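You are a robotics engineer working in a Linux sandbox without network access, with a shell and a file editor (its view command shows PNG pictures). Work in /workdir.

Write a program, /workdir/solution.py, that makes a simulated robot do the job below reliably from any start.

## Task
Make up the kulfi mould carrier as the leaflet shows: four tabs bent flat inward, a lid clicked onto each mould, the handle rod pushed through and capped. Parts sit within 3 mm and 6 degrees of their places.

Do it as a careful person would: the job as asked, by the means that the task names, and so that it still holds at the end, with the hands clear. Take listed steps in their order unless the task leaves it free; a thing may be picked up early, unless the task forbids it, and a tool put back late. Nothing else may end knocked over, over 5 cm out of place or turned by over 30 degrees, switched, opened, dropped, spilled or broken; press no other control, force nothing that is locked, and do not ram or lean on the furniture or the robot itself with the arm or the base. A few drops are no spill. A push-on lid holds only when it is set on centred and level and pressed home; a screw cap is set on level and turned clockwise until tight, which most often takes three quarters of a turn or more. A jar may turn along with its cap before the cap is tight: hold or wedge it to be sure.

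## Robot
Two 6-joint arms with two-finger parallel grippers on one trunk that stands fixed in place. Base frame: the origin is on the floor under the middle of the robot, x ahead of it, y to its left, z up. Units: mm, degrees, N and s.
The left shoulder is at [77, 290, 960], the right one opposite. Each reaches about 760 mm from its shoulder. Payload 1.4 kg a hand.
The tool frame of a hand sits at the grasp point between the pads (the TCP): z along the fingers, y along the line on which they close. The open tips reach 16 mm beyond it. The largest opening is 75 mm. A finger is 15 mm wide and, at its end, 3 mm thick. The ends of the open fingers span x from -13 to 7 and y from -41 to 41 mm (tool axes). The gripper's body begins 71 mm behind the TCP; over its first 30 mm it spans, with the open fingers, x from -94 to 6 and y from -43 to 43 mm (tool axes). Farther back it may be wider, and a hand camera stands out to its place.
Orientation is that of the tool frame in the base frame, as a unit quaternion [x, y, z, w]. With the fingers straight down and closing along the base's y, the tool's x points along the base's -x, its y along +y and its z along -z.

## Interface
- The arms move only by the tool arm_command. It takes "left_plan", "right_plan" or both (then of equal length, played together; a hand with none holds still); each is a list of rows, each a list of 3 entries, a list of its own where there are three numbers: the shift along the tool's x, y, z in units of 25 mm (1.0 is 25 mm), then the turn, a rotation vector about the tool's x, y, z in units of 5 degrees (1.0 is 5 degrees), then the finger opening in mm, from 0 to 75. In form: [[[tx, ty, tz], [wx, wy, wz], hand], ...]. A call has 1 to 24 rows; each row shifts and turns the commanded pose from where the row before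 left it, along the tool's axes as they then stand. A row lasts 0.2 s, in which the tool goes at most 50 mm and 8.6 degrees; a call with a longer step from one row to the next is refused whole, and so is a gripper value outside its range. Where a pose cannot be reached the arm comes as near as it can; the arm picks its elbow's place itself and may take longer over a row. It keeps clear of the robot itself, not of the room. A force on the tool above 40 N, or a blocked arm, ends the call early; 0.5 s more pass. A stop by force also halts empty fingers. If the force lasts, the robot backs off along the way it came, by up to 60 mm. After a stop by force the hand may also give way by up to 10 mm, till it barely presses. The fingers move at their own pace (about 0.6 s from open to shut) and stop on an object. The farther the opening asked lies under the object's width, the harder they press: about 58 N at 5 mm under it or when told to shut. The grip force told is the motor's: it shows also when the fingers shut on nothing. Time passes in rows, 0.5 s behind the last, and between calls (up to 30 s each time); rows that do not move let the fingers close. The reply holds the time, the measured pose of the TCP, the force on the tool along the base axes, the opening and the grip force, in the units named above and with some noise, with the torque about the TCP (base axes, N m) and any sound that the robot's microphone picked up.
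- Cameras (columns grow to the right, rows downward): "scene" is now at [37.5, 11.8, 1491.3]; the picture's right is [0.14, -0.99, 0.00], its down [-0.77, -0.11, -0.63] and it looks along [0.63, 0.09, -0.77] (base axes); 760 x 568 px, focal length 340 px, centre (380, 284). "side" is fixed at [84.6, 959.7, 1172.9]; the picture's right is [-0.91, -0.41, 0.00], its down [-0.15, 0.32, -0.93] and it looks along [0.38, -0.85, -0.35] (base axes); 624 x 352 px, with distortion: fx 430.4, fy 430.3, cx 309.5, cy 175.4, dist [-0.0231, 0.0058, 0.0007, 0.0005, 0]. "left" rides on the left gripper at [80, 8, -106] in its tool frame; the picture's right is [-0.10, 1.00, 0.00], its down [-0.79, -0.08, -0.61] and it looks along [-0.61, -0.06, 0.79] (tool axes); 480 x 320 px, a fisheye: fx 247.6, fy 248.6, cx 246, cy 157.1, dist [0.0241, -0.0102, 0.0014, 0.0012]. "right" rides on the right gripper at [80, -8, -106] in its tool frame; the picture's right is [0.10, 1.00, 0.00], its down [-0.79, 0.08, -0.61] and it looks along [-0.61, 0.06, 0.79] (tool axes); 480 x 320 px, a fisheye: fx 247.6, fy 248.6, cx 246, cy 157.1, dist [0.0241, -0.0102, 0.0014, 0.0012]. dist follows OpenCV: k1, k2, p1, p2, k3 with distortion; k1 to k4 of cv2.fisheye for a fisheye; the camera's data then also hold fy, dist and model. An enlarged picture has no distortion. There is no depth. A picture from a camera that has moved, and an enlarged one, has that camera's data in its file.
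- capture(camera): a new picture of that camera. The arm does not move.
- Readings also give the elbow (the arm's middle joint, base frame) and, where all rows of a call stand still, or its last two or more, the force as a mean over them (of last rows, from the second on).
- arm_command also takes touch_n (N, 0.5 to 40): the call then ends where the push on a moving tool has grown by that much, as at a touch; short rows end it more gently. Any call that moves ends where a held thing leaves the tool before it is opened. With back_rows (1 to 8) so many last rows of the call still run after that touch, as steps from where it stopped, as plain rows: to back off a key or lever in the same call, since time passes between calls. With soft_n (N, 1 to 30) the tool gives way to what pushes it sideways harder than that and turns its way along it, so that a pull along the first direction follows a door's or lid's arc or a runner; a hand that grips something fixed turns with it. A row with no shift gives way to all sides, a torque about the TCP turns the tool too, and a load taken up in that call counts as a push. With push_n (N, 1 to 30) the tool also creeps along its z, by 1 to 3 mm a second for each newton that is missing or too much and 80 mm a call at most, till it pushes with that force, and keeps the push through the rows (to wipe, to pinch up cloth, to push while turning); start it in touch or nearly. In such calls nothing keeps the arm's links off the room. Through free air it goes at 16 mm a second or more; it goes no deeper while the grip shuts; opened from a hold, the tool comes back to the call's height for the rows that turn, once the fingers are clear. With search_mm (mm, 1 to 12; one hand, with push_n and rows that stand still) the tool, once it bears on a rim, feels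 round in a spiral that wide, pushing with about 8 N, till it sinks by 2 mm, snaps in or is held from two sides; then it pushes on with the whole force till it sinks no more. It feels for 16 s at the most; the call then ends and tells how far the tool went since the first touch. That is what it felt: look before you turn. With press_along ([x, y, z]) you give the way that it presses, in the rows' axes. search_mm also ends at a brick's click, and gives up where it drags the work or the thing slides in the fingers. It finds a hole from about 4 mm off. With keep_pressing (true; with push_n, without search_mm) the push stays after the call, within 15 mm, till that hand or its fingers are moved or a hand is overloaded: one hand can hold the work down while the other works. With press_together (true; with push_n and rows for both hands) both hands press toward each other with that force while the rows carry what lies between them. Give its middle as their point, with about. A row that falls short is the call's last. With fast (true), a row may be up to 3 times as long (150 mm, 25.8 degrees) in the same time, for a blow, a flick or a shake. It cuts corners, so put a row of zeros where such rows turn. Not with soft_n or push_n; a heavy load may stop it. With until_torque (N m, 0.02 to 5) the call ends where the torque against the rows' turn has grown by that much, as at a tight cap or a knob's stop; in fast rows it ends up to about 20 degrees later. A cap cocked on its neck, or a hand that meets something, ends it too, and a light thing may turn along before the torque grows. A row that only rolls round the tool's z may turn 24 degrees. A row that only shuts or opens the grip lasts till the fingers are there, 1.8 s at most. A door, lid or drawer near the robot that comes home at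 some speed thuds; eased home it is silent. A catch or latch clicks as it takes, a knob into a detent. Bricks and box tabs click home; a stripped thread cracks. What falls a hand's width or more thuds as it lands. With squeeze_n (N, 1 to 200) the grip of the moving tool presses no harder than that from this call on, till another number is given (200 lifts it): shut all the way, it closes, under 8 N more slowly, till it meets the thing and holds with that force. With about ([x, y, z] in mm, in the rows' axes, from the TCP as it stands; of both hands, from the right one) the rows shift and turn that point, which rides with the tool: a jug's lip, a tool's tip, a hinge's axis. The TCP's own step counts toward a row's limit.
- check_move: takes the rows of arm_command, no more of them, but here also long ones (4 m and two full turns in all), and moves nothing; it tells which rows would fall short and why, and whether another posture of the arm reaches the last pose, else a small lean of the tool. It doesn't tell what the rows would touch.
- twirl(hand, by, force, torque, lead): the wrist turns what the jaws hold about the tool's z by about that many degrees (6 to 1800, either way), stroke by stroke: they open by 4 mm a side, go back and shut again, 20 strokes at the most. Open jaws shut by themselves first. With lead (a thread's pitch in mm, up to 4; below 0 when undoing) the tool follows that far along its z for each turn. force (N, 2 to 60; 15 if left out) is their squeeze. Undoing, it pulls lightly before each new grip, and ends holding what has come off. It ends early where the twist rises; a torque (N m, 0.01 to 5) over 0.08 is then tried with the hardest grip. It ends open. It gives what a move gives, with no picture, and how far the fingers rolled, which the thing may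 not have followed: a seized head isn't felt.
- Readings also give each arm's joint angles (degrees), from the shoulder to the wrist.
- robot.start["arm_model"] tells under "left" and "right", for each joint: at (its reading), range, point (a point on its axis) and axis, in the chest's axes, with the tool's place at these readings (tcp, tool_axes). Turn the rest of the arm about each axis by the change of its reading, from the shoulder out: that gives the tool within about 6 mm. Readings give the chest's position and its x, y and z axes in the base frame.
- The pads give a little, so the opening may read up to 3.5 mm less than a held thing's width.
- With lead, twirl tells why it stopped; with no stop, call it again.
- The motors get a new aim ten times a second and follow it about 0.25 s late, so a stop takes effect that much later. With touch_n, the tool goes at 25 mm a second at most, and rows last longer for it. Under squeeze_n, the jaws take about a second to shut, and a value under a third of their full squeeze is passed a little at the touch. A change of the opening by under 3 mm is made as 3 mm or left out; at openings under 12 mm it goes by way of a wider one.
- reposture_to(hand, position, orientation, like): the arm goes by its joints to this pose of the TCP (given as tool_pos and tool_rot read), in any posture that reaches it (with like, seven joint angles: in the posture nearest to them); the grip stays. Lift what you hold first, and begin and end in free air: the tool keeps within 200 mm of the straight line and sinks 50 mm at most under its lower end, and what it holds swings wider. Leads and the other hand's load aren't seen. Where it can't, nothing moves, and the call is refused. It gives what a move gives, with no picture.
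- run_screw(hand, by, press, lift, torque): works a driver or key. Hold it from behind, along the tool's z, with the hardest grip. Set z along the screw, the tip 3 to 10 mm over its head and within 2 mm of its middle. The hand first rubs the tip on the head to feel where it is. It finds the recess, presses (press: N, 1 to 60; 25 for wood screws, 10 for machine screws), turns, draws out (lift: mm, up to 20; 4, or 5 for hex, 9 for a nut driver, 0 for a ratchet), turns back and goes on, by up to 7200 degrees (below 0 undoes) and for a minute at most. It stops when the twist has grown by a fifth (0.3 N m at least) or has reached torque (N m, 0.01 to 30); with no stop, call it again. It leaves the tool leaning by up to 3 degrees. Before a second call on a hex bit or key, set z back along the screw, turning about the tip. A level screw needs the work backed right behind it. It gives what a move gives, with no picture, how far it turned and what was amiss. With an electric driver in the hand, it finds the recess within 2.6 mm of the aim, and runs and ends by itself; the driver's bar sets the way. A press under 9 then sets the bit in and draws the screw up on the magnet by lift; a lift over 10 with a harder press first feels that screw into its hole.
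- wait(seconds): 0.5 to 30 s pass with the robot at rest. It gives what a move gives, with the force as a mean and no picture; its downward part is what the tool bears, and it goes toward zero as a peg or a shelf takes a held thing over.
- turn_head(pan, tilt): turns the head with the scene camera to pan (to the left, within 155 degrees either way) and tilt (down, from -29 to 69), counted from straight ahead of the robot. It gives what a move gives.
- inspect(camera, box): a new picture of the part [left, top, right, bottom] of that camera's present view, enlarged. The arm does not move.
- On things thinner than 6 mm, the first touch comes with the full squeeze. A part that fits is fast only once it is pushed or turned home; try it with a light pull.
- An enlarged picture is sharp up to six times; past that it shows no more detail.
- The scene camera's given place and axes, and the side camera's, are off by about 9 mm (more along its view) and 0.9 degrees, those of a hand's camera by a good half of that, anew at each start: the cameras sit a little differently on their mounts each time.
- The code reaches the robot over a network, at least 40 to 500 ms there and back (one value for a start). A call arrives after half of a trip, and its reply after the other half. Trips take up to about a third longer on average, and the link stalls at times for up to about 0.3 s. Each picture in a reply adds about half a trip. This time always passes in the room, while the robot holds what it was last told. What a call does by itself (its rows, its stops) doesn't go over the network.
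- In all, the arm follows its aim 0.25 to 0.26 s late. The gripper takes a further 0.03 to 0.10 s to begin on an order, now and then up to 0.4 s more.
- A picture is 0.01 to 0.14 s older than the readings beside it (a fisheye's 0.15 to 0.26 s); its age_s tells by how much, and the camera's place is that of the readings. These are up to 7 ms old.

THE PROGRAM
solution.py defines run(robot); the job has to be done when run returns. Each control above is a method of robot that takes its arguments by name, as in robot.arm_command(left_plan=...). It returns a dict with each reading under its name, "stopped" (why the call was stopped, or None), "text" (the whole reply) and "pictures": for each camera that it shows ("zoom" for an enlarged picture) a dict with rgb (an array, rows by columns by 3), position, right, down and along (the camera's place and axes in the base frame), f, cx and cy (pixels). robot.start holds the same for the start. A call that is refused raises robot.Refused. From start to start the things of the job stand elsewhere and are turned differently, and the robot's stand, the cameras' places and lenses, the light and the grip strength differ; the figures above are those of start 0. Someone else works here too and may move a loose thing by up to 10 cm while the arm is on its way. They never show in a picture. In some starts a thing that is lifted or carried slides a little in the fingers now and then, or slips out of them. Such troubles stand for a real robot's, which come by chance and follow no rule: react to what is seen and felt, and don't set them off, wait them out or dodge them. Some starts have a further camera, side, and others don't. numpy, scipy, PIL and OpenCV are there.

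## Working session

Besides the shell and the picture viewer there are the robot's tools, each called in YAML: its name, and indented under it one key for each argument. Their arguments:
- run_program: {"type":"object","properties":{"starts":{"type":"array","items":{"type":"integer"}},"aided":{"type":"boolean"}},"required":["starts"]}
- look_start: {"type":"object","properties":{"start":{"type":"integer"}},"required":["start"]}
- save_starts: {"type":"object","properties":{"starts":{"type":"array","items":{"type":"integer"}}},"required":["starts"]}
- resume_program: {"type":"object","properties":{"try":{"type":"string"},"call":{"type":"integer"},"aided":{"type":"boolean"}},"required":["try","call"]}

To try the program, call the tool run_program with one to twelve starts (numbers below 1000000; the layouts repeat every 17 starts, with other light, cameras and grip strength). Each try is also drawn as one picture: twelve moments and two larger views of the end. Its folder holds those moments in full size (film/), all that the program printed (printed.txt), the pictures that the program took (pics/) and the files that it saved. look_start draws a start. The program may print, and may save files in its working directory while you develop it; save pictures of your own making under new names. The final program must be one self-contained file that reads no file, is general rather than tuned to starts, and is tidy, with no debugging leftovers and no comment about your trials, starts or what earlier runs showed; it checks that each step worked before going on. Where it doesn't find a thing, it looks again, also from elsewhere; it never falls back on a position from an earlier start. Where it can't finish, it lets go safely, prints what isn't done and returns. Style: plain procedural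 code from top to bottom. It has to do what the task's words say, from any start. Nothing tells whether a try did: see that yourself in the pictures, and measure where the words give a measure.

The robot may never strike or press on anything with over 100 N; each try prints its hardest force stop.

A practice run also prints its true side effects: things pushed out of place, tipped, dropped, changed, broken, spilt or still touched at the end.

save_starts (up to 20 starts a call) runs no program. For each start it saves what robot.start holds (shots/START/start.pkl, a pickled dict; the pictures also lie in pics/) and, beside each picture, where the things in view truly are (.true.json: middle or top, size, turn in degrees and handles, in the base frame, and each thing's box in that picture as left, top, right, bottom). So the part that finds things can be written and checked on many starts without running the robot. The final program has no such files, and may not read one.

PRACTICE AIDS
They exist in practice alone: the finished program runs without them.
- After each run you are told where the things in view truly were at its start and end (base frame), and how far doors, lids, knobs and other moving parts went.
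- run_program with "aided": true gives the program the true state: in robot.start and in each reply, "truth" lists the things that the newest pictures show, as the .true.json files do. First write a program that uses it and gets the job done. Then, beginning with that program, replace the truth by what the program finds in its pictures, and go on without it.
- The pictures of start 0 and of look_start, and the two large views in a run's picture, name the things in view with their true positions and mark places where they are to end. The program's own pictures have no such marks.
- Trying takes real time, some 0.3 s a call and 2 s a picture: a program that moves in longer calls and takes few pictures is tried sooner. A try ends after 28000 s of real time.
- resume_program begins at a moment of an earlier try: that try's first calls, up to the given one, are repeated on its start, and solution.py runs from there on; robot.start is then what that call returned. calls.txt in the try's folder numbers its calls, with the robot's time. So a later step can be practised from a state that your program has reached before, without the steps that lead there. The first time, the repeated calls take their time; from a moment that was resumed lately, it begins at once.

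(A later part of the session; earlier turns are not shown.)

View /workdir/runs/026_start1/film.png

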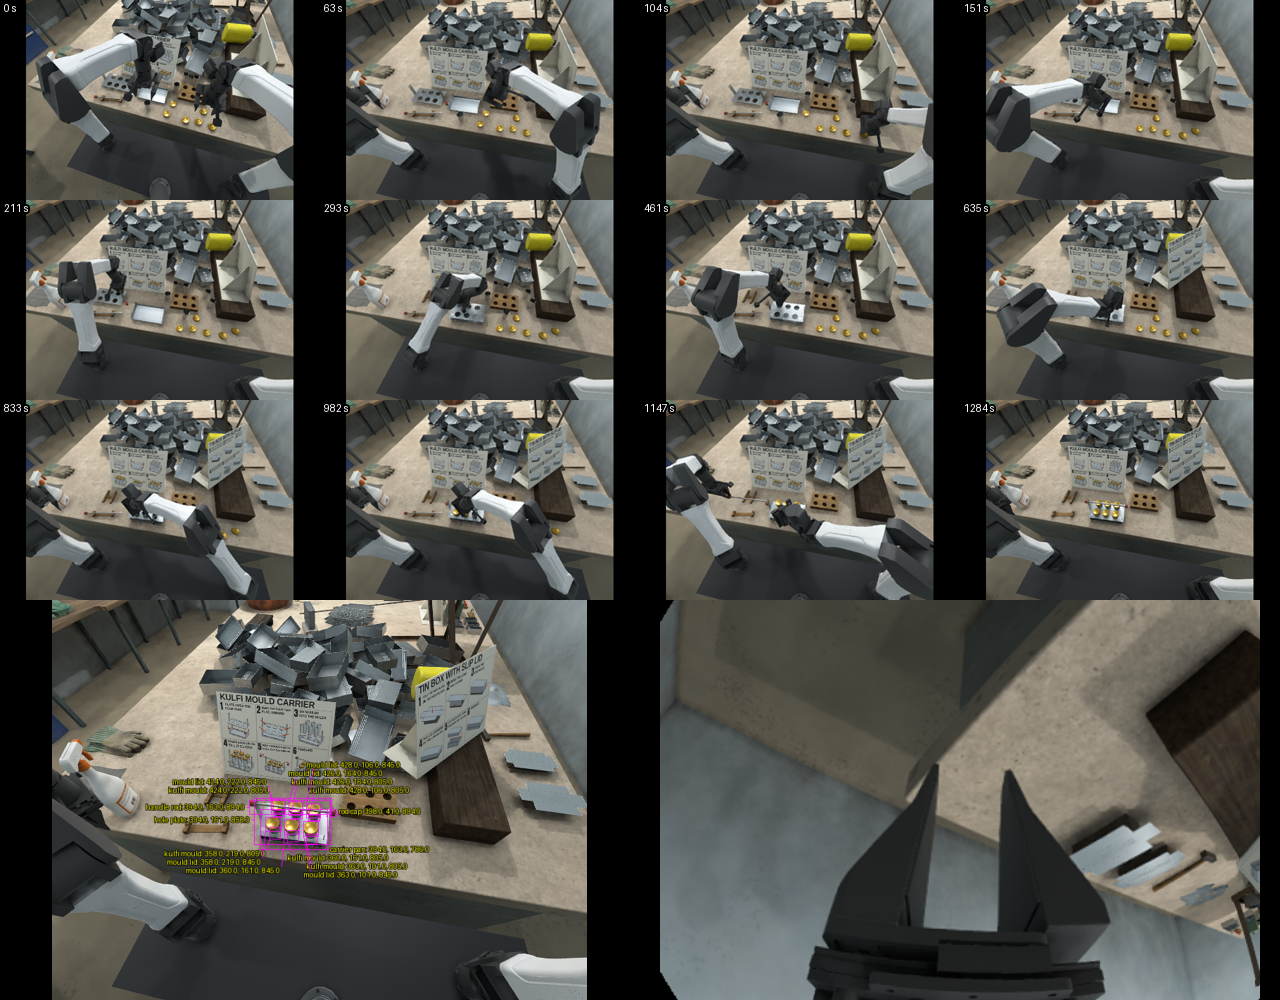

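```bash
cd /workdir; ls; ls dev; wc -l dev/*.py solution.py
```

```text
dev
pics
runs
shots
solution.py
start0
a.png
arm.py
armerr.pkl
b.png
ba.py
base.py
base_old.py
brief.sh
build.sh
c.png
d1.txt
d2.txt
devrun.py
dims.pkl
dry.py
e_k.py
e_settle.py
exp.py
exp2.py
exp3.py
exp4.py
fail10.pkl
fail13.pkl
fail15.pkl
fail2.pkl
fail4.pkl
fit0.py
job.py
kin0.py
last.py
layouts.py
lib.py
load.py
logw.py
main.py
mont.py
ov.py
plan.py
see.py
shape.py
steps.py
steps_log.py
survey.py
t1.py
t10.py
t11.py
t12.py
t13.py
t14.py
t15.py
t16.py
t17.py
t18.py
t19.py
t2.py
t20.py
t21.py
t22.py
t23.py
t24.py
t25.py
t26.py
t27.py
t28.py
t29.py
t3.py
t30.py
t31.py
t32.py
t33.py
t34.py
t35.py
t36.py
t4.py
t5.py
t6.py
t7.py
t8.py
t9.py
t9b.py
texts.py
truecam.pkl
v1.py
world.pkl
   179 dev/arm.py
    93 dev/ba.py
   141 dev/base.py
   126 dev/base_old.py
   110 dev/devrun.py
    56 dev/dry.py
    28 dev/e_k.py
    18 dev/e_settle.py
    32 dev/exp.py
    47 dev/exp2.py
    34 dev/exp3.py
    34 dev/exp4.py
    85 dev/fit0.py
   616 dev/job.py
    22 dev/kin0.py
     8 dev/last.py
    28 dev/layouts.py
    69 dev/lib.py
    42 dev/load.py
    22 dev/logw.py
    76 dev/main.py
    15 dev/mont.py
     9 dev/ov.py
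   309 dev/plan.py
   191 dev/see.py
   163 dev/shape.py
   296 dev/steps.py
    12 dev/steps_log.py
    81 dev/survey.py
    24 dev/t1.py
    17 dev/t10.py
    11 dev/t11.py
    30 dev/t12.py
    15 dev/t13.py
    16 dev/t14.py
    12 dev/t15.py
    14 dev/t16.py
    19 dev/t17.py
    15 dev/t18.py
    17 dev/t19.py
    20 dev/t2.py
     7 dev/t20.py
    12 dev/t21.py
    14 dev/t22.py
     9 dev/t23.py
    26 dev/t24.py
    13 dev/t25.py
    14 dev/t26.py
    10 dev/t27.py
     8 dev/t28.py
    14 dev/t29.py
    37 dev/t3.py
    11 dev/t30.py
    26 dev/t31.py
    10 dev/t32.py
    10 dev/t33.py
    14 dev/t34.py
    11 dev/t35.py
    11 dev/t36.py
    33 dev/t4.py
    20 dev/t5.py
    54 dev/t6.py
    11 dev/t7.py
    24 dev/t8.py
    33 dev/t9.py
    30 dev/t9b.py
     8 dev/texts.py
     8 dev/v1.py
  2216 solution.py
  5846 total
```

```bash
cd /workdir/dev; cat base.py shape.py
```

```text
import numpy as np
import cv2
from scipy.spatial import ConvexHull
from scipy.spatial.transform import Rotation

SIDES = {"left": 1.0, "right": -1.0}
UP = np.array([0.0, 0.0, 1.0])


def unit(v):
    v = np.asarray(v, float)
    return v / np.maximum(np.linalg.norm(v, axis=-1, keepdims=True), 1e-12)


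def turn(v):
    return cv2.Rodrigues(np.radians(np.array(v, float)))[0]


def turn_vector(R):
    return np.degrees(Rotation.from_matrix(R).as_rotvec())


def frame(R=None, p=(0, 0, 0)):
    T = np.eye(4)
    if R is not None:
        T[:3, :3] = R
    T[:3, 3] = p
    return T


def inv(T):
    return frame(T[:3, :3].T, -T[:3, :3].T @ T[:3, 3])


def apply(T, P):
    return np.asarray(P, float) @ T[:3, :3].T + T[:3, 3]


def moved(T, x):
    """T shifted by x[:3] and turned about its own origin by x[3:], both along the outer axes."""
    return frame(turn(x[3:6]) @ T[:3, :3], T[:3, 3] + x[:3])


def difference(A, B):
    return np.r_[A[:3, 3] - B[:3, 3], turn_vector(A[:3, :3] @ B[:3, :3].T)]


def shifted(T, d):
    return frame(T[:3, :3], T[:3, 3] + np.asarray(d, float))


def blend(A, B, t):
    return frame(A[:3, :3] @ turn(t * turn_vector(A[:3, :3].T @ B[:3, :3])), A[:3, 3] + t * (B[:3, 3] - A[:3, 3]))


def swung(T, point, v):
    """T turned about point by the rotation vector v."""
    return frame(turn(v), np.array(point) - turn(v) @ point) @ T


def gap(A, B):
    return np.linalg.norm(A[:3, 3] - B[:3, 3]), np.linalg.norm(turn_vector(A[:3, :3].T @ B[:3, :3]))


def hand_axes(azimuth, tilt, roll=0.0):
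    return turn([0, 0, azimuth]) @ turn([0, 180 - tilt, 0]) @ turn([0, 0, roll])


LOW = np.array([-148.0, -88, 2, -88, 2, -118])
HIGH = np.array([173.0, 118, 175, 88, 178, 118])


def link_frames(side, q):
    s = SIDES[side]
    steps = [((60, 300 * s, 960), (0, 0, -s * q[0])), ((20, 0, 0), (0, q[1], 0)), ((0, 0, 264), (0, q[2], 0)),
             ((-60, 0, 245), (0, q[3], 0)), ((0, 0, 74), (-s * (q[4] - 90), 0, 0)), ((0, 0, 0), (0, 0, -s * q[5])),
             ((44, 0, 166.3), (0, 0, 0))]
    T, out = np.eye(4), []
    for p, v in steps:
        T = T @ frame(turn(v), p)
        out.append(T)
    return out


def joints_for(side, T):
    s = SIDES[side]
    w = apply(T, [-44, 0, -166.3]) - [60, 300 * s, 960]
    a = np.arctan2(w[1], w[0])
    R = turn([0, 0, -np.degrees(a)]) @ T[:3, :3]
    pitch = np.arctan2(R[0, 2], R[2, 2]) % (2 * np.pi)
    lean = -np.arcsin(np.clip(R[1, 2], -1, 1))
    rest = turn([-np.degrees(lean), 0, 0]) @ turn([0, -np.degrees(pitch), 0]) @ R
    r, h = np.hypot(w[0], w[1]) - 20 - 74 * np.sin(pitch), w[2] - 74 * np.cos(pitch)
    fore, kink = np.hypot(60, 245), np.arctan2(60, 245)
    c = (r * r + h * h - 264 ** 2 - fore ** 2) / (2 * 264 * fore)
    if abs(c) > 1:
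        return None
    bend = np.arccos(c)
    shoulder = np.arctan2(r, h) - np.arctan2(fore * np.sin(bend), 264 + fore * c)
    q = np.degrees([-s * a, shoulder, bend + kink, pitch - shoulder - bend - kink, np.pi / 2 - s * lean,
                    -s * np.arctan2(rest[1, 0], rest[0, 0])])
    return (q + 180) % 360 - 180


def read_pose(r, side):
    return frame(Rotation.from_quat(r[side + "_tool_rot"]).as_matrix(), r[side + "_tool_pos"])


def read_joints(r, side):
    return np.delete(np.array(r[side + "_joint angles"], float), 2)


def camera_pose(pic):
    U, _, V = np.linalg.svd(np.array([pic["right"], pic["down"], pic["along"]], float).T)
    return frame(U @ V, pic["position"])


def to_pixels(pic, C):
    C = np.asarray(C, float)
    if pic.get("model") == "fisheye":
        rho = np.maximum(np.hypot(C[..., 0], C[..., 1]), 1e-9)
        th = np.arctan2(rho, C[..., 2])
        k = pic["dist"]
        t2 = th * th
        m = th * (1 + t2 * (k[0] + t2 * (k[1] + t2 * (k[2] + t2 * k[3])))) / rho
    else:
        m = 1 / np.maximum(C[..., 2], 1e-3)
    return np.stack([pic["cx"] + pic["f"] * m * C[..., 0], pic["cy"] + pic.get("fy", pic["f"]) * m * C[..., 1]], -1)


def to_rays(pic, uv):
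    uv = np.asarray(uv, float)
    x, y = (uv[..., 0] - pic["cx"]) / pic["f"], (uv[..., 1] - pic["cy"]) / pic.get("fy", pic["f"])
    if pic.get("model") != "fisheye":
        return unit(np.stack([x, y, np.ones_like(x)], -1))
    d = np.maximum(np.hypot(x, y), 1e-9)
    th, k = d.copy(), pic["dist"]
    for _ in range(6):
        t2 = th * th
        th = d / (1 + t2 * (k[0] + t2 * (k[1] + t2 * (k[2] + t2 * k[3]))))
    return np.stack([np.sin(th) * x / d, np.sin(th) * y / d, np.cos(th)], -1)


# ---------------------------------------------------------------- the parts: outlines to look for, solids to avoid

TABLE = 760.0
HOLES = [(x, y) for x in (-58.0, 0.0, 58.0) for y in (-33.0, 33.0)]
TABS = [(x, y) for x in (-100.0, 100.0) for y in (-42.0, 42.0)]
EAR, EYE, WALL, DECK, TAB_TOP = 110.7, 83.7, 50.0, 51.3, 72.0
MOULD_HEIGHT, LID_HEIGHT, CAP_HEIGHT, SHAFT = 87.0, 12.0, 16.0, 238.0
PLAIN, GOLD, RED, DARK = np.array([[0, 0, 0], [0.4, 0.4, -0.8], [0.8, -0.6, -0.2], [-0.33, -0.33, -0.33]])
PROFILES = {"lid": [(22.8, 0), (22.1, 10.5), (20.5, 12)], "cap": [(9.8, 0), (9.8, 14.3), (8.2, 16)],
            "mould": [(13, 0), (20, 75), (20, 87)], "head": [(8.2, -16), (9.8, -14.3), (9.8, 0)],
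            "shaft": [(4, 0), (4, 236.4), (2.5, 238)]}


def line(a, b, count, tone=PLAIN):
    a, b = np.array(a, float), np.array(b, float)
    t = (np.arange(count) + 0.8) / (count + 0.6)
    return np.hstack([a + np.outer(t, b - a), np.tile(np.r_[unit(b - a), tone], (count, 1))])


def ring(centre, radius, count, tone=PLAIN, u=(1, 0, 0), v=(0, 1, 0)):
    a = np.arange(count) * 2 * np.pi / count
    out, along = np.outer(np.cos(a), u) + np.outer(np.sin(a), v), np.outer(-np.sin(a), u) + np.outer(np.cos(a), v)
    return np.hstack([np.array(centre) + radius * out, along, np.tile(tone, (count, 1))])


def silhouette(profile, eye, count, tone):
    """Outline of a convex turned part as seen from eye."""
    P = np.array(profile, float)
    normals = np.vstack([[0, -1], unit(np.diff(P, axis=0)[:, ::-1] * [1, -1]), [0, 1]])
    parts = []
    for (r, z), below, above in zip(P, normals, normals[1:]):
        M = ring((0, 0, z), r, count, tone)
        view = np.c_[M[:, :2] @ eye[:2] / r - r, np.full(count, eye[2] - z)]
        parts.append(M[(view @ below) * (view @ above) < 0])
    for a, b, n in zip(P, P[1:], normals[1:]):
        c = (a[0] - n[1] * (eye[2] - a[1]) / n[0]) / max(np.hypot(eye[0], eye[1]), 1e-6)
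        if abs(c) < 1 and b[1] - a[1] > 5:
            for angle in np.arctan2(eye[1], eye[0]) + np.arccos(c) * np.array([-1, 1]):
                w = np.array([np.cos(angle), np.sin(angle)])
                parts.append(line([*a[0] * w, a[1]], [*b[0] * w, b[1]], int(2 + (b[1] - a[1]) / 7), tone))
    return np.vstack(parts)


def plate_outline():
    M = [ring((x, y, 0), 18.5, 20) for x, y in HOLES]
    for x, y in TABS:
        for e in (-1, 1):
            M += [line((x + 1.9 * e, y - 7, 0), (x + 1.9 * e, y + 7, 0), 3), line((x - 1, y + 8.3 * e, 0), (x + 1, y + 8.3 * e, 0), 1)]
    for s in (-1, 1):
        x = s * EAR
        M += [line((-111, 62.5 * s, 0), (111, 62.5 * s, 0), 26), line((x, -9, 95), (x, 9, 95), 4),
              ring((x, 0, EYE), 5.2, 12, PLAIN, (0, 1, 0), (0, 0, 1))]
        for t in (-1, 1):
            M += [line((111 * s, 15 * t, 0), (111 * s, 62.5 * t, 0), 7), line((x, 12.5 * t, 0), (x, 12.5 * t, 92), 12)]
    return np.vstack(M)


def pan_outline():
    M = []
    for s in (-1, 1):
        x = 100 * s
        M += [line((-100, 60 * s, 15), (100, 60 * s, 15), 26), line((-100, 60.5 * s, 0.3), (100, 60.5 * s, 0.3), 12),
              line((x, -60, 0.3), (x, 60, 0.3), 8), line((x, -34, WALL), (x, 34, WALL), 10)]
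        for t in (-1, 1):
            M += [line((x, 50 * t, WALL), (x, 60 * t, WALL), 2), line((x, 60 * t, 15), (x, 60 * t, WALL), 5)]
    return np.vstack(M)


def tab_outline():
    M = [line((0, -3, 22), (0, 3, 22), 2)]
    for e in (-1, 1):
        M += [line((0, 7 * e, 3), (0, 7 * e, 18), 4), line((0, 7 * e, 18), (0, 3 * e, 22), 1)]
    return np.vstack(M)


def block_outline():
    M = [ring((x, y, 28), 15.8, 16, DARK) for x in (-62, 0, 62) for y in (-32, 32)]
    for s in (-1, 1):
        M += [line((-95, 62.5 * s, 28), (95, 62.5 * s, 28), 20), line((95 * s, -62.5, 28), (95 * s, 62.5, 28), 14)]
    return np.vstack(M)


def polyline(corners, count, tone=PLAIN):
    return np.vstack([line(a, b, count, tone) for a, b in zip(corners, corners[1:])])


def carried(T, M):
    return np.hstack([apply(T, M[:, :3]), M[:, 3:6] @ T[:3, :3].T, M[:, 6:]])


OUTLINES = {"plate": plate_outline(), "block": block_outline(), "tab": tab_outline(),
            "stand": np.vstack([polyline([(x + a, b, 16) for a, b in ((-7, -55), (7, -55), (7, 55), (-7, 55), (-7, -55))], 7) for x in (-29, 29)]),
            "leaflet": polyline([(0, -210, 1), (0, 210, 1), (150, 210, 260), (150, -210, 260), (0, -210, 1)], 16),
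            "beam": polyline([(90, -100, 80), (0, -100, 80), (0, -100, 0), (0, 100, 0), (150, 100, 0), (300, 100, 0)], 12, DARK)}
OUTLINES["pan"] = np.vstack([pan_outline()] + [carried(frame(None, (x, y, WALL)), tab_outline()) for x, y in TABS])


def outline(kind, eye):
    """Edge samples (point, tangent, colour inside) of a part in its own frame."""
    if kind == "lid":
        return silhouette(PROFILES["lid"], eye, 48, GOLD)
    if kind == "cap":
        return silhouette(PROFILES["cap"], eye, 32, RED)
    if kind == "rod":
        return np.vstack([silhouette(PROFILES["head"], eye, 32, RED), silhouette(PROFILES["shaft"], eye, 12, PLAIN)])
    if kind == "mould":
        return ring((0, 0, MOULD_HEIGHT), 18.0, 40, DARK)
    return OUTLINES.get(kind, np.zeros((0, 9)))


def convex(corners):
    corners = np.array(corners, float)
    centre = (corners.min(0) + corners.max(0)) / 2
    return {"faces": np.unique(ConvexHull(corners).equations.round(5), axis=0), "centre": centre,
            "radius": np.linalg.norm(corners - centre, axis=1).max(), "corners": corners}


def box(xs, ys, zs):
    return convex([(x, y, z) for x in xs for y in ys for z in zs])


def drum(profile):
    return convex(np.vstack([ring((0, 0, z), r, 12)[:, :3] for r, z in profile]))


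SOLIDS = {"lid": [drum([(23, 0), (23, 12)])], "cap": [drum([(10, 0), (10, 16)])], "mould": [drum(PROFILES["mould"])],
          "rod": [drum([(10, -16), (10, 0)]), drum([(4, 0), (4, SHAFT)])],
          "plate": [box((-111, 111), (-62.5, 62.5), (-1, 0))] + [box((x - 0.5, x + 0.5), (-12.5, 12.5), (0, 95)) for x in (-EAR, EAR)],
          "pan": [box((x - 0.5, x + 0.5), (-60, 60), (0, WALL)) for x in (-100, 100)]
          + [box((-100, 100), (y - 0.5, y + 0.5), (0, 15)) for y in (-60, 60)]
          + [box((x - 0.5, x + 0.5), (y - 7, y + 7), (WALL, TAB_TOP)) for x, y in TABS],
          "tab": [box((-0.5, 0.5), (-7, 7), (0, 22))],
          "cover": [box((-105, 105), (-60, 60), (0, 16))],
          "stand": [box((x - 7, x + 7), (-55, 55), (0, 16)) for x in (-29, 29)] + [box((-29, 29), (-15, 15), (0, 9))],
          "cradle": [box((x - 13, x + 13), (-24, 24), (0, 27)) for x in (46, 176)] + [box((46, 176), (-14, 14), (0, 9))],
          "block": [box((-95, 95), (-62.5, 62.5), (0, 28))],
          "leaflet": [convex([(x, y, z) for x, z in ((0, 0), (150, 260), (170, 0)) for y in (-210, 210)])],
          "beam": [box((0, 700), (-100, 100), (0, 84)),
                   convex([(x, y, z) for x in (100, 530) for y, z in ((85, 84), (-100, 84), (-100, 330))])]}


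FINGER_Z = (16, 8, -2, -14, -30, -48, -71)
FINGER_BACK = (-5.3, -10.9, -20.3, -31.3, -45.1, -64, -90)
FINGER_THICK = (2.85, 4.1, 6.1, 7.7, 15, 22.5, 25)
HAND_BODY = [box((-94, 6), (-45, 45), (-100, -71)), box((-75, -13), (-31, 31), (-200, -100)),
             box((-98, 75), (-14, 14), (-128, -110)), box((72, 102), (-23, 23), (-134, -100))]


def finger_solids(width):
    pieces = []
    for s in (-1, 1):
        cuts = [[(6, s * width / 2, z), (6, s * (width / 2 + t), z), (x, s * width / 2, z), (x, s * (width / 2 + 0.4 * t + 1), z)]
                for z, x, t in zip(FINGER_Z, FINGER_BACK, FINGER_THICK)]
        pieces += [convex(sum(cuts[:4], [])), convex(sum(cuts[3:], []))]
    return pieces


def finger_outline(s, width):
    back = [(x, s * (width / 2 + y), z) for x, y, z in zip(FINGER_BACK, (0.2, 0, 0.2, 1, 1.9), FINGER_Z)]
    outer = [(6, s * (width / 2 + t), z) for t, z in zip(FINGER_THICK[:6], FINGER_Z)]
    return np.vstack([polyline(back, 6, DARK), polyline(outer, 6, DARK), line(back[0], (6, back[0][1], 16), 4, DARK)])
```

```bash
cd /workdir/dev; cat see.py survey.py
```

```text
# ---------------------------------------------------------------- fitting outlines to pictures

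MIDDLES = {"lid": (0, 0, 6), "cap": (0, 0, 8), "rod": (0, 0, -8), "mould": (0, 0, MOULD_HEIGHT), "beam": (60, 0, 40)}


def make_view(pic):
    view = dict(pic)
    view["soft"] = cv2.GaussianBlur(np.asarray(pic["rgb"], np.float32)[..., :3] + 25, (0, 0), 0.7)
    return view


def in_picture(view, uv, border=3):
    h, w = view["soft"].shape[:2]
    return (uv[..., 0] > border) & (uv[..., 0] < w - 1 - border) & (uv[..., 1] > border) & (uv[..., 1] < h - 1 - border)


def sample(image, uv):
    uv = np.asarray(uv, np.float32)
    return cv2.remap(image, uv[..., 0], uv[..., 1], cv2.INTER_LINEAR, borderMode=cv2.BORDER_REPLICATE)


def hidden(P, eye, blocker, grow):
    """Which points lie behind the solids of blocker, grown by grow."""
    back = inv(blocker["pose"])
    P, eye = apply(back, P), apply(back, eye)
    length = np.linalg.norm(eye - P, axis=1)
    out = np.zeros(len(P), bool)
    for piece in blocker.get("solids") or SOLIDS[blocker["kind"]]:
        F = piece["faces"]
        a, b = P @ F[:, :3].T + F[:, 3] - grow, F[:, :3] @ eye + F[:, 3] - grow
        t = a / np.where(abs(a - b) < 1e-9, 1e-9, a - b)
        enter, leave = np.where(a > 0, t, 0).max(1), np.where(b > 0, t, 1).min(1)
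        out |= (b > 0).any() & ~((a > 0) & (b > 0)).any(1) & (enter < leave) & (leave * length > 4)
    return out


def visible_outline(thing, eye, blockers):
    own = thing["outline"] if "outline" in thing else outline(thing["kind"], apply(inv(thing["pose"]), eye))
    M = carried(thing["pose"], own)
    keep = np.ones(len(M), bool)
    for b in blockers:
        if b is not thing or b["kind"] in ("plate", "pan"):
            keep &= ~hidden(M[:, :3], eye, b, b.get("blur", 1.0) if b is not thing else -0.3)
    return M[keep]


def project(view, camera, M, middle):
    """Pixels of edge samples, their outward normals and the pixels' motion along these for a shift of the samples."""
    C = apply(inv(camera), M[:, :3])
    uv = to_pixels(view, C)
    slope = np.stack([to_pixels(view, C + 0.1 * axis) - uv for axis in camera[:3, :3]], -1) / 0.1
    along = unit(np.einsum("nij,nj->ni", slope, M[:, 3:6]))
    n = np.c_[along[:, 1], -along[:, 0]]
    if middle is not None:
        n *= np.where(((uv - to_pixels(view, apply(inv(camera), middle))) * n).sum(1) < 0, -1, 1)[:, None]
    elif len(n):
        n *= -1
    return uv, n, np.einsum("ni,nij->nj", n, slope), in_picture(view, uv) & (C[:, 2] > 15)


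def middle_of(thing):
    middle = thing.get("middle", MIDDLES.get(thing["kind"]))
    return None if middle is None else apply(thing["pose"], middle)


def find_edges(view, uv, n, tone, reach):
    """Offset along n to the likeliest edge within reach pixels, and its strength between 0 and 1."""
    s = np.arange(-np.ceil(reach.max()) - 3, np.ceil(reach.max()) + 3.1, 0.5)
    across = np.c_[n[:, 1], -n[:, 0]]
    strip = sum(sample(view["soft"], (uv + k * across)[:, None] + s[:, None] * n[:, None]) for k in (-1.2, 0, 1.2)) / 3
    plain, g, s = strip[:, :-2] - strip[:, 2:], np.log(strip[:, :-2] / strip[:, 2:]), s[1:-1]
    grey = g.mean(2)
    g = np.where(tone.any(1)[:, None], np.maximum((g * tone[:, None]).sum(2), 0),
                 np.sqrt(grey ** 2 + 6 * ((g - grey[..., None]) ** 2).sum(2)))
    x = s / reach[:, None]
    score = ((g >= np.roll(g, 1, 1)) & (g > np.roll(g, -1, 1)) & (abs(x) <= 1)) * g / (g + 0.1) * np.exp(-x * x)
    i, k = np.arange(len(g)), np.clip(score.argmax(1), 3, len(s) - 4)
    strength = g[i, k] * (score.max(1) > 0) * (g[i, k] > 0.015)
    slope = (plain * plain[i, k][:, None]).sum(2)
    k = k - 2 + slope[i[:, None], k[:, None] + np.arange(-2, 3)].argmax(1)
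    a, b, c = slope[i, k - 1], slope[i, k], slope[i, k + 1]
    return s[k] + np.clip(0.25 * (a - c) / np.minimum(a - 2 * b + c, -1e-6), -0.3, 0.3), strength / (strength + 0.04)


def adjust(views, camera, camera_spread, loose, blockers, reaches):
    """Fits the camera and the things of loose, a list of (thing, spreads along its own axes), to edges in the views.

    Moves the things, notes how well each matches, and returns the camera with the information gained on it."""
    size = 6 + 6 * len(loose)
    prior = np.diag(np.r_[np.zeros(6), np.ravel([1 / np.square(s) for _, s in loose])])
    prior[:6, :6] = np.linalg.inv(camera_spread)
    first, starts, x = camera, [t["pose"] for t, _ in loose], np.zeros(size)
    for reach in reaches:
        blocks = []
        for k, (thing, _) in enumerate(loose):
            M = visible_outline(thing, camera[:3, 3], blockers)
            good, seen, R = 0, 0, starts[k][:3, :3]
            for view in views:
                uv, n, g, ok = project(view, camera, M, middle_of(thing))
                if ok.sum() < 4:
                    continue
                P, g = M[ok, :3], g[ok]
                scale = view["f"] / np.linalg.norm(P - camera[:3, 3], axis=1)
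                span = np.clip(reach * scale, 1.8, 25)
                off, weight = find_edges(view, uv[ok], n[ok], M[ok, 6:], span)
                J = np.hstack([-g, -np.radians(np.cross(P - camera[:3, 3], g)), g @ R,
                               np.radians(np.cross(P - thing["pose"][:3, 3], g)) @ R])
                blocks.append((np.r_[0:6, 6 + 6 * k:12 + 6 * k], J, off, weight, span / 3.5))
                good, seen = good + ((weight > 0.35) & (abs(off) < np.maximum(0.9, 0.7 * scale))).sum(), seen + ok.sum()
            thing["match"], thing["seen"] = good / max(seen, 1), seen
        step, H = np.zeros(size), prior
        for sweep in range(4):
            H, b = prior.copy(), -prior @ x
            for columns, J, off, weight, soft in blocks:
                w = weight / (1 + ((J @ step[columns] - off) / soft / (1 if sweep else 2.5)) ** 2) / np.maximum(soft, 0.8) ** 2
                H[np.ix_(columns, columns)] += J.T @ (w[:, None] * J)
                b[columns] += J.T @ (w * off)
            step = np.linalg.solve(H, b)
        x += step
        camera = moved(first, x[:6])
        for k, (thing, _) in enumerate(loose):
            thing["pose"] = starts[k] @ moved(np.eye(4), x[6 + 6 * k:12 + 6 * k])
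    return camera, np.linalg.inv(np.linalg.inv(H)[:6, :6]) - prior[:6, :6]


def edge_field(view, tone, blur):
    """Edge directions as two planes: plain gradients for a colour, doubled angles for edges of any kind."""
    key = (tuple(tone), round(blur, 1))
    if key not in view:
        image = cv2.GaussianBlur(np.log(view["soft"]), (0, 0), 0.8)
        gx, gy = cv2.Sobel(image, -1, 1, 0) / 8, cv2.Sobel(image, -1, 0, 1) / 8
        if tone.any():
            field = -np.dstack([gx @ tone, gy @ tone])
            field /= np.linalg.norm(field, axis=2, keepdims=True) + 0.06
        else:
            gx, gy = [3 * g - 2 * g.mean(2, keepdims=True) for g in (gx, gy)]
            field = np.dstack([(gx * gx - gy * gy).mean(2), 2 * (gx * gy).mean(2)])
            field /= np.linalg.norm(field, axis=2, keepdims=True) + 0.001
        view[key] = cv2.GaussianBlur(field.astype(np.float32), (0, 0), blur)
    return view[key]


def scan(view, camera, thing, shifts, step, blockers=()):
    """Edge support for the thing at each of the shifts of its pose."""
    probe = dict(thing, pose=shifted(thing["pose"], shifts.mean(0)))
    M = visible_outline(probe, camera[:3, 3], [probe, *blockers])
    if len(M) < 4:
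        return np.zeros(len(shifts))
    M = M[::max(1, len(M) // 70)]
    n = project(view, camera, M, middle_of(probe))[1]
    R = camera[:3, :3]
    C = ((shifts - shifts.mean(0)) @ R)[:, None].astype(np.float32) + apply(inv(camera), M[:, :3]).astype(np.float32)
    uv = to_pixels(view, C)
    blur = max(0.8, 0.55 * step * view["f"] / np.linalg.norm(probe["pose"][:3, 3] - camera[:3, 3]))
    total = 0
    for tone in np.unique(M[:, 6:], axis=0):
        some = (M[:, 6:] == tone).all(1)
        a, b = n[some].T
        want = np.c_[a, b] if tone.any() else np.c_[a * a - b * b, 2 * a * b]
        support = (sample(edge_field(view, tone, blur), uv[:, some]) * want.astype(np.float32)).sum(2)
        total = total + (support * in_picture(view, uv[:, some])).sum(1)
    return total / len(M)


def slide(view, camera, thing, spans, blockers):
    """Shifts a thing, by up to each of two spans either way, to where the picture bears it out best."""
    a, b = [np.outer(np.linspace(-1, 1, 2 * int(np.linalg.norm(s)) + 1), s) for s in spans]
    shifts = (a[:, None] + b).reshape(-1, 3)
    thing["pose"] = shifted(thing["pose"], shifts[scan(view, camera, thing, shifts, 1.5, blockers).argmax()])


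def candidates(views, camera, kind, poses, area, step, count, apart):
    """The best supported poses of a kind: each of poses shifted over area, ((x0, x1), (y0, y1))."""
    grid = np.array([(x, y, 0) for x in np.arange(*area[0], step) for y in np.arange(*area[1], step)], float)
    found = []
    for view in views:
        inside = grid[in_picture(view, to_pixels(view, apply(inv(camera), grid + poses[0][:3, 3])), 0)]
        for shifts in np.array_split(inside, len(inside) // 8000 + 1) if len(inside) else []:
            for pose in poses:
                score = scan(view, camera, {"kind": kind, "pose": pose}, shifts, step)
                for _ in range(count if len(poses) < 4 else 1):
                    k = score.argmax()
                    found.append((score[k], shifted(pose, shifts[k])))
                    score[np.linalg.norm(shifts - shifts[k], axis=1) < apart] = -1
    best = []
    for score, pose in sorted(found, key=lambda f: -f[0]):
        if len(best) < count and all(gap(pose, b["pose"])[0] > apart or gap(pose, b["pose"])[1] > 5 for b in best):
            best.append({"kind": kind, "pose": pose, "support": score})
    return best


# ---------------------------------------------------------------- finding the parts from the head

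WORK_AREA = ((290, 790), (-520, 760))
STILL = np.eye(6) * 1e-8
STANDING = [10, 10, 0.05, 0.01, 0.01, 4]
SPREADS = {"plate": [10, 10, 3, 0.5, 3, 4], "rod": [0.1, 10, 10, 4, 0.2, 1]}
FILL = {"lid": (GOLD, 9, 20, 70, 0.3), "cap": (RED, 12, 7, 40, 0.3), "mould": (DARK, MOULD_HEIGHT, 13, 25, 0.45)}


def upright(x, y, z=TABLE, yaw=0.0):
    return frame(turn([0, 0, yaw]), (x, y, z))


def has_its_colour(views, camera, thing, blockers):
    """Whether the inside of a lid, cap or mould's mouth is gold, red or dark, where it shows."""
    tone, z, radius, share, least = FILL[thing["kind"]]
    P = apply(thing["pose"], np.vstack([ring((0, 0, z), radius * k, 12)[:, :3] for k in (0.5, 1)]))
    for b in blockers:
        if b is not thing:
            P = P[~hidden(P, camera[:3, 3], b, 1.0)]
    values = []
    for view in views:
        uv = to_pixels(view, apply(inv(camera), P))
        uv = uv[in_picture(view, uv)]
        if len(uv):
            usual = np.percentile(view["soft"][::8, ::8].reshape(-1, 3), 60, axis=0)
            values += list(np.log(sample(view["soft"], uv[None])[0] / usual) @ tone)
    return len(values) > 3 and np.percentile(values, share) > least


def best_fit(views, camera, guesses, spread, blockers):
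    for thing in guesses:
        adjust(views, camera, STILL, [(thing, spread)], blockers + [thing], [8, 6, 4, 3, 2, 1.5])
    return max(guesses, key=lambda t: t["match"] * min(t["seen"], 60), default={"match": 0})


def find_large(views, camera, kind, area, blockers, loose_height=False):
    yaws = range(-20, 21, 4) if kind in ("leaflet", "beam") else range(0, 180, 5)
    lies = ((0, 17), (6, 13), (-6, 13)) if kind == "plate" else ((0, 0),)
    poses = [frame(turn([0, 0, yaw]) @ turn([0, tilt, 0]), (0, 0, TABLE + z)) for yaw in yaws for tilt, z in lies]
    guesses = candidates(views, camera, kind, poses, area, 8 if kind in ("leaflet", "beam") else 5, 4, 15)
    spread = np.maximum(SPREADS.get(kind, STANDING), [0, 0, 12, 1, 1, 0] if loose_height else 0)
    thing = best_fit(views, camera, guesses, spread, blockers)
    return thing if thing["match"] > 0.5 else None


def find_round(views, camera, kind, area, blockers, count):
    found = []
    for thing in candidates(views, camera, kind, [upright(0, 0)], area, 2.5, 30 if kind == "mould" else 2 * count + 2, 16):
        if has_its_colour(views, camera, thing, blockers):
            adjust(views, camera, STILL, [(thing, SPREADS.get(kind, STANDING))], blockers, [4, 3, 2, 1.5, 1.5])
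            if thing["match"] > (0.8 if kind == "mould" else 0.4) and thing["seen"] > 9 and has_its_colour(views, camera, thing, blockers):
                found.append(thing)
    kept = []
    for thing in sorted(found, key=lambda t: -t["match"]):
        if all(np.linalg.norm((thing["pose"] - k["pose"])[:2, 3]) > 20 for k in kept):
            kept.append(thing)
    return kept[:count]


def find_rod(views, camera, area, blockers):
    guesses = []
    for spot in candidates(views, camera, "cap", [upright(0, 0, TABLE + 12)], area, 2.5, 5, 20):
        x, y = spot["pose"][:2, 3]
        lying = [frame(turn([0, 0, yaw]) @ turn([0, 90, 0]), (0, 0, TABLE + 20)) for yaw in np.arange(0, 360, 2.0)]
        guesses += candidates(views, camera, "rod", lying, ((x - 16, x + 17), (y - 16, y + 17)), 3, 1, 10)
    rod = best_fit(views, camera, sorted(guesses, key=lambda t: -t["support"])[:3], SPREADS["rod"], blockers)
    return rod if rod["match"] > 0.45 else None


def level_camera(views, camera, things):
    """The head camera's true height and lean, from the sizes of parts that stand level on the table."""
    for thing in things:
        if thing["kind"] != "plate":
            p, R = thing["pose"][:3, 3], thing["pose"][:3, :3]
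            p = p + (p - camera[:3, 3]) * (TABLE - p[2]) / (p[2] - camera[2, 3])
            thing["pose"] = upright(*p, np.degrees(np.arctan2(R[1, 0], R[0, 0])))
    loose = [(t, np.array(SPREADS.get(t["kind"], STANDING)) * [4, 4, 2, 1, 1, 1]) for t in things]
    return adjust(views, camera, np.diag([0.01, 0.01, 15, 1, 1, 0.001]) ** 2, loose, things, [6, 5, 4, 3, 2, 2, 1.5, 1.5])[0]
```

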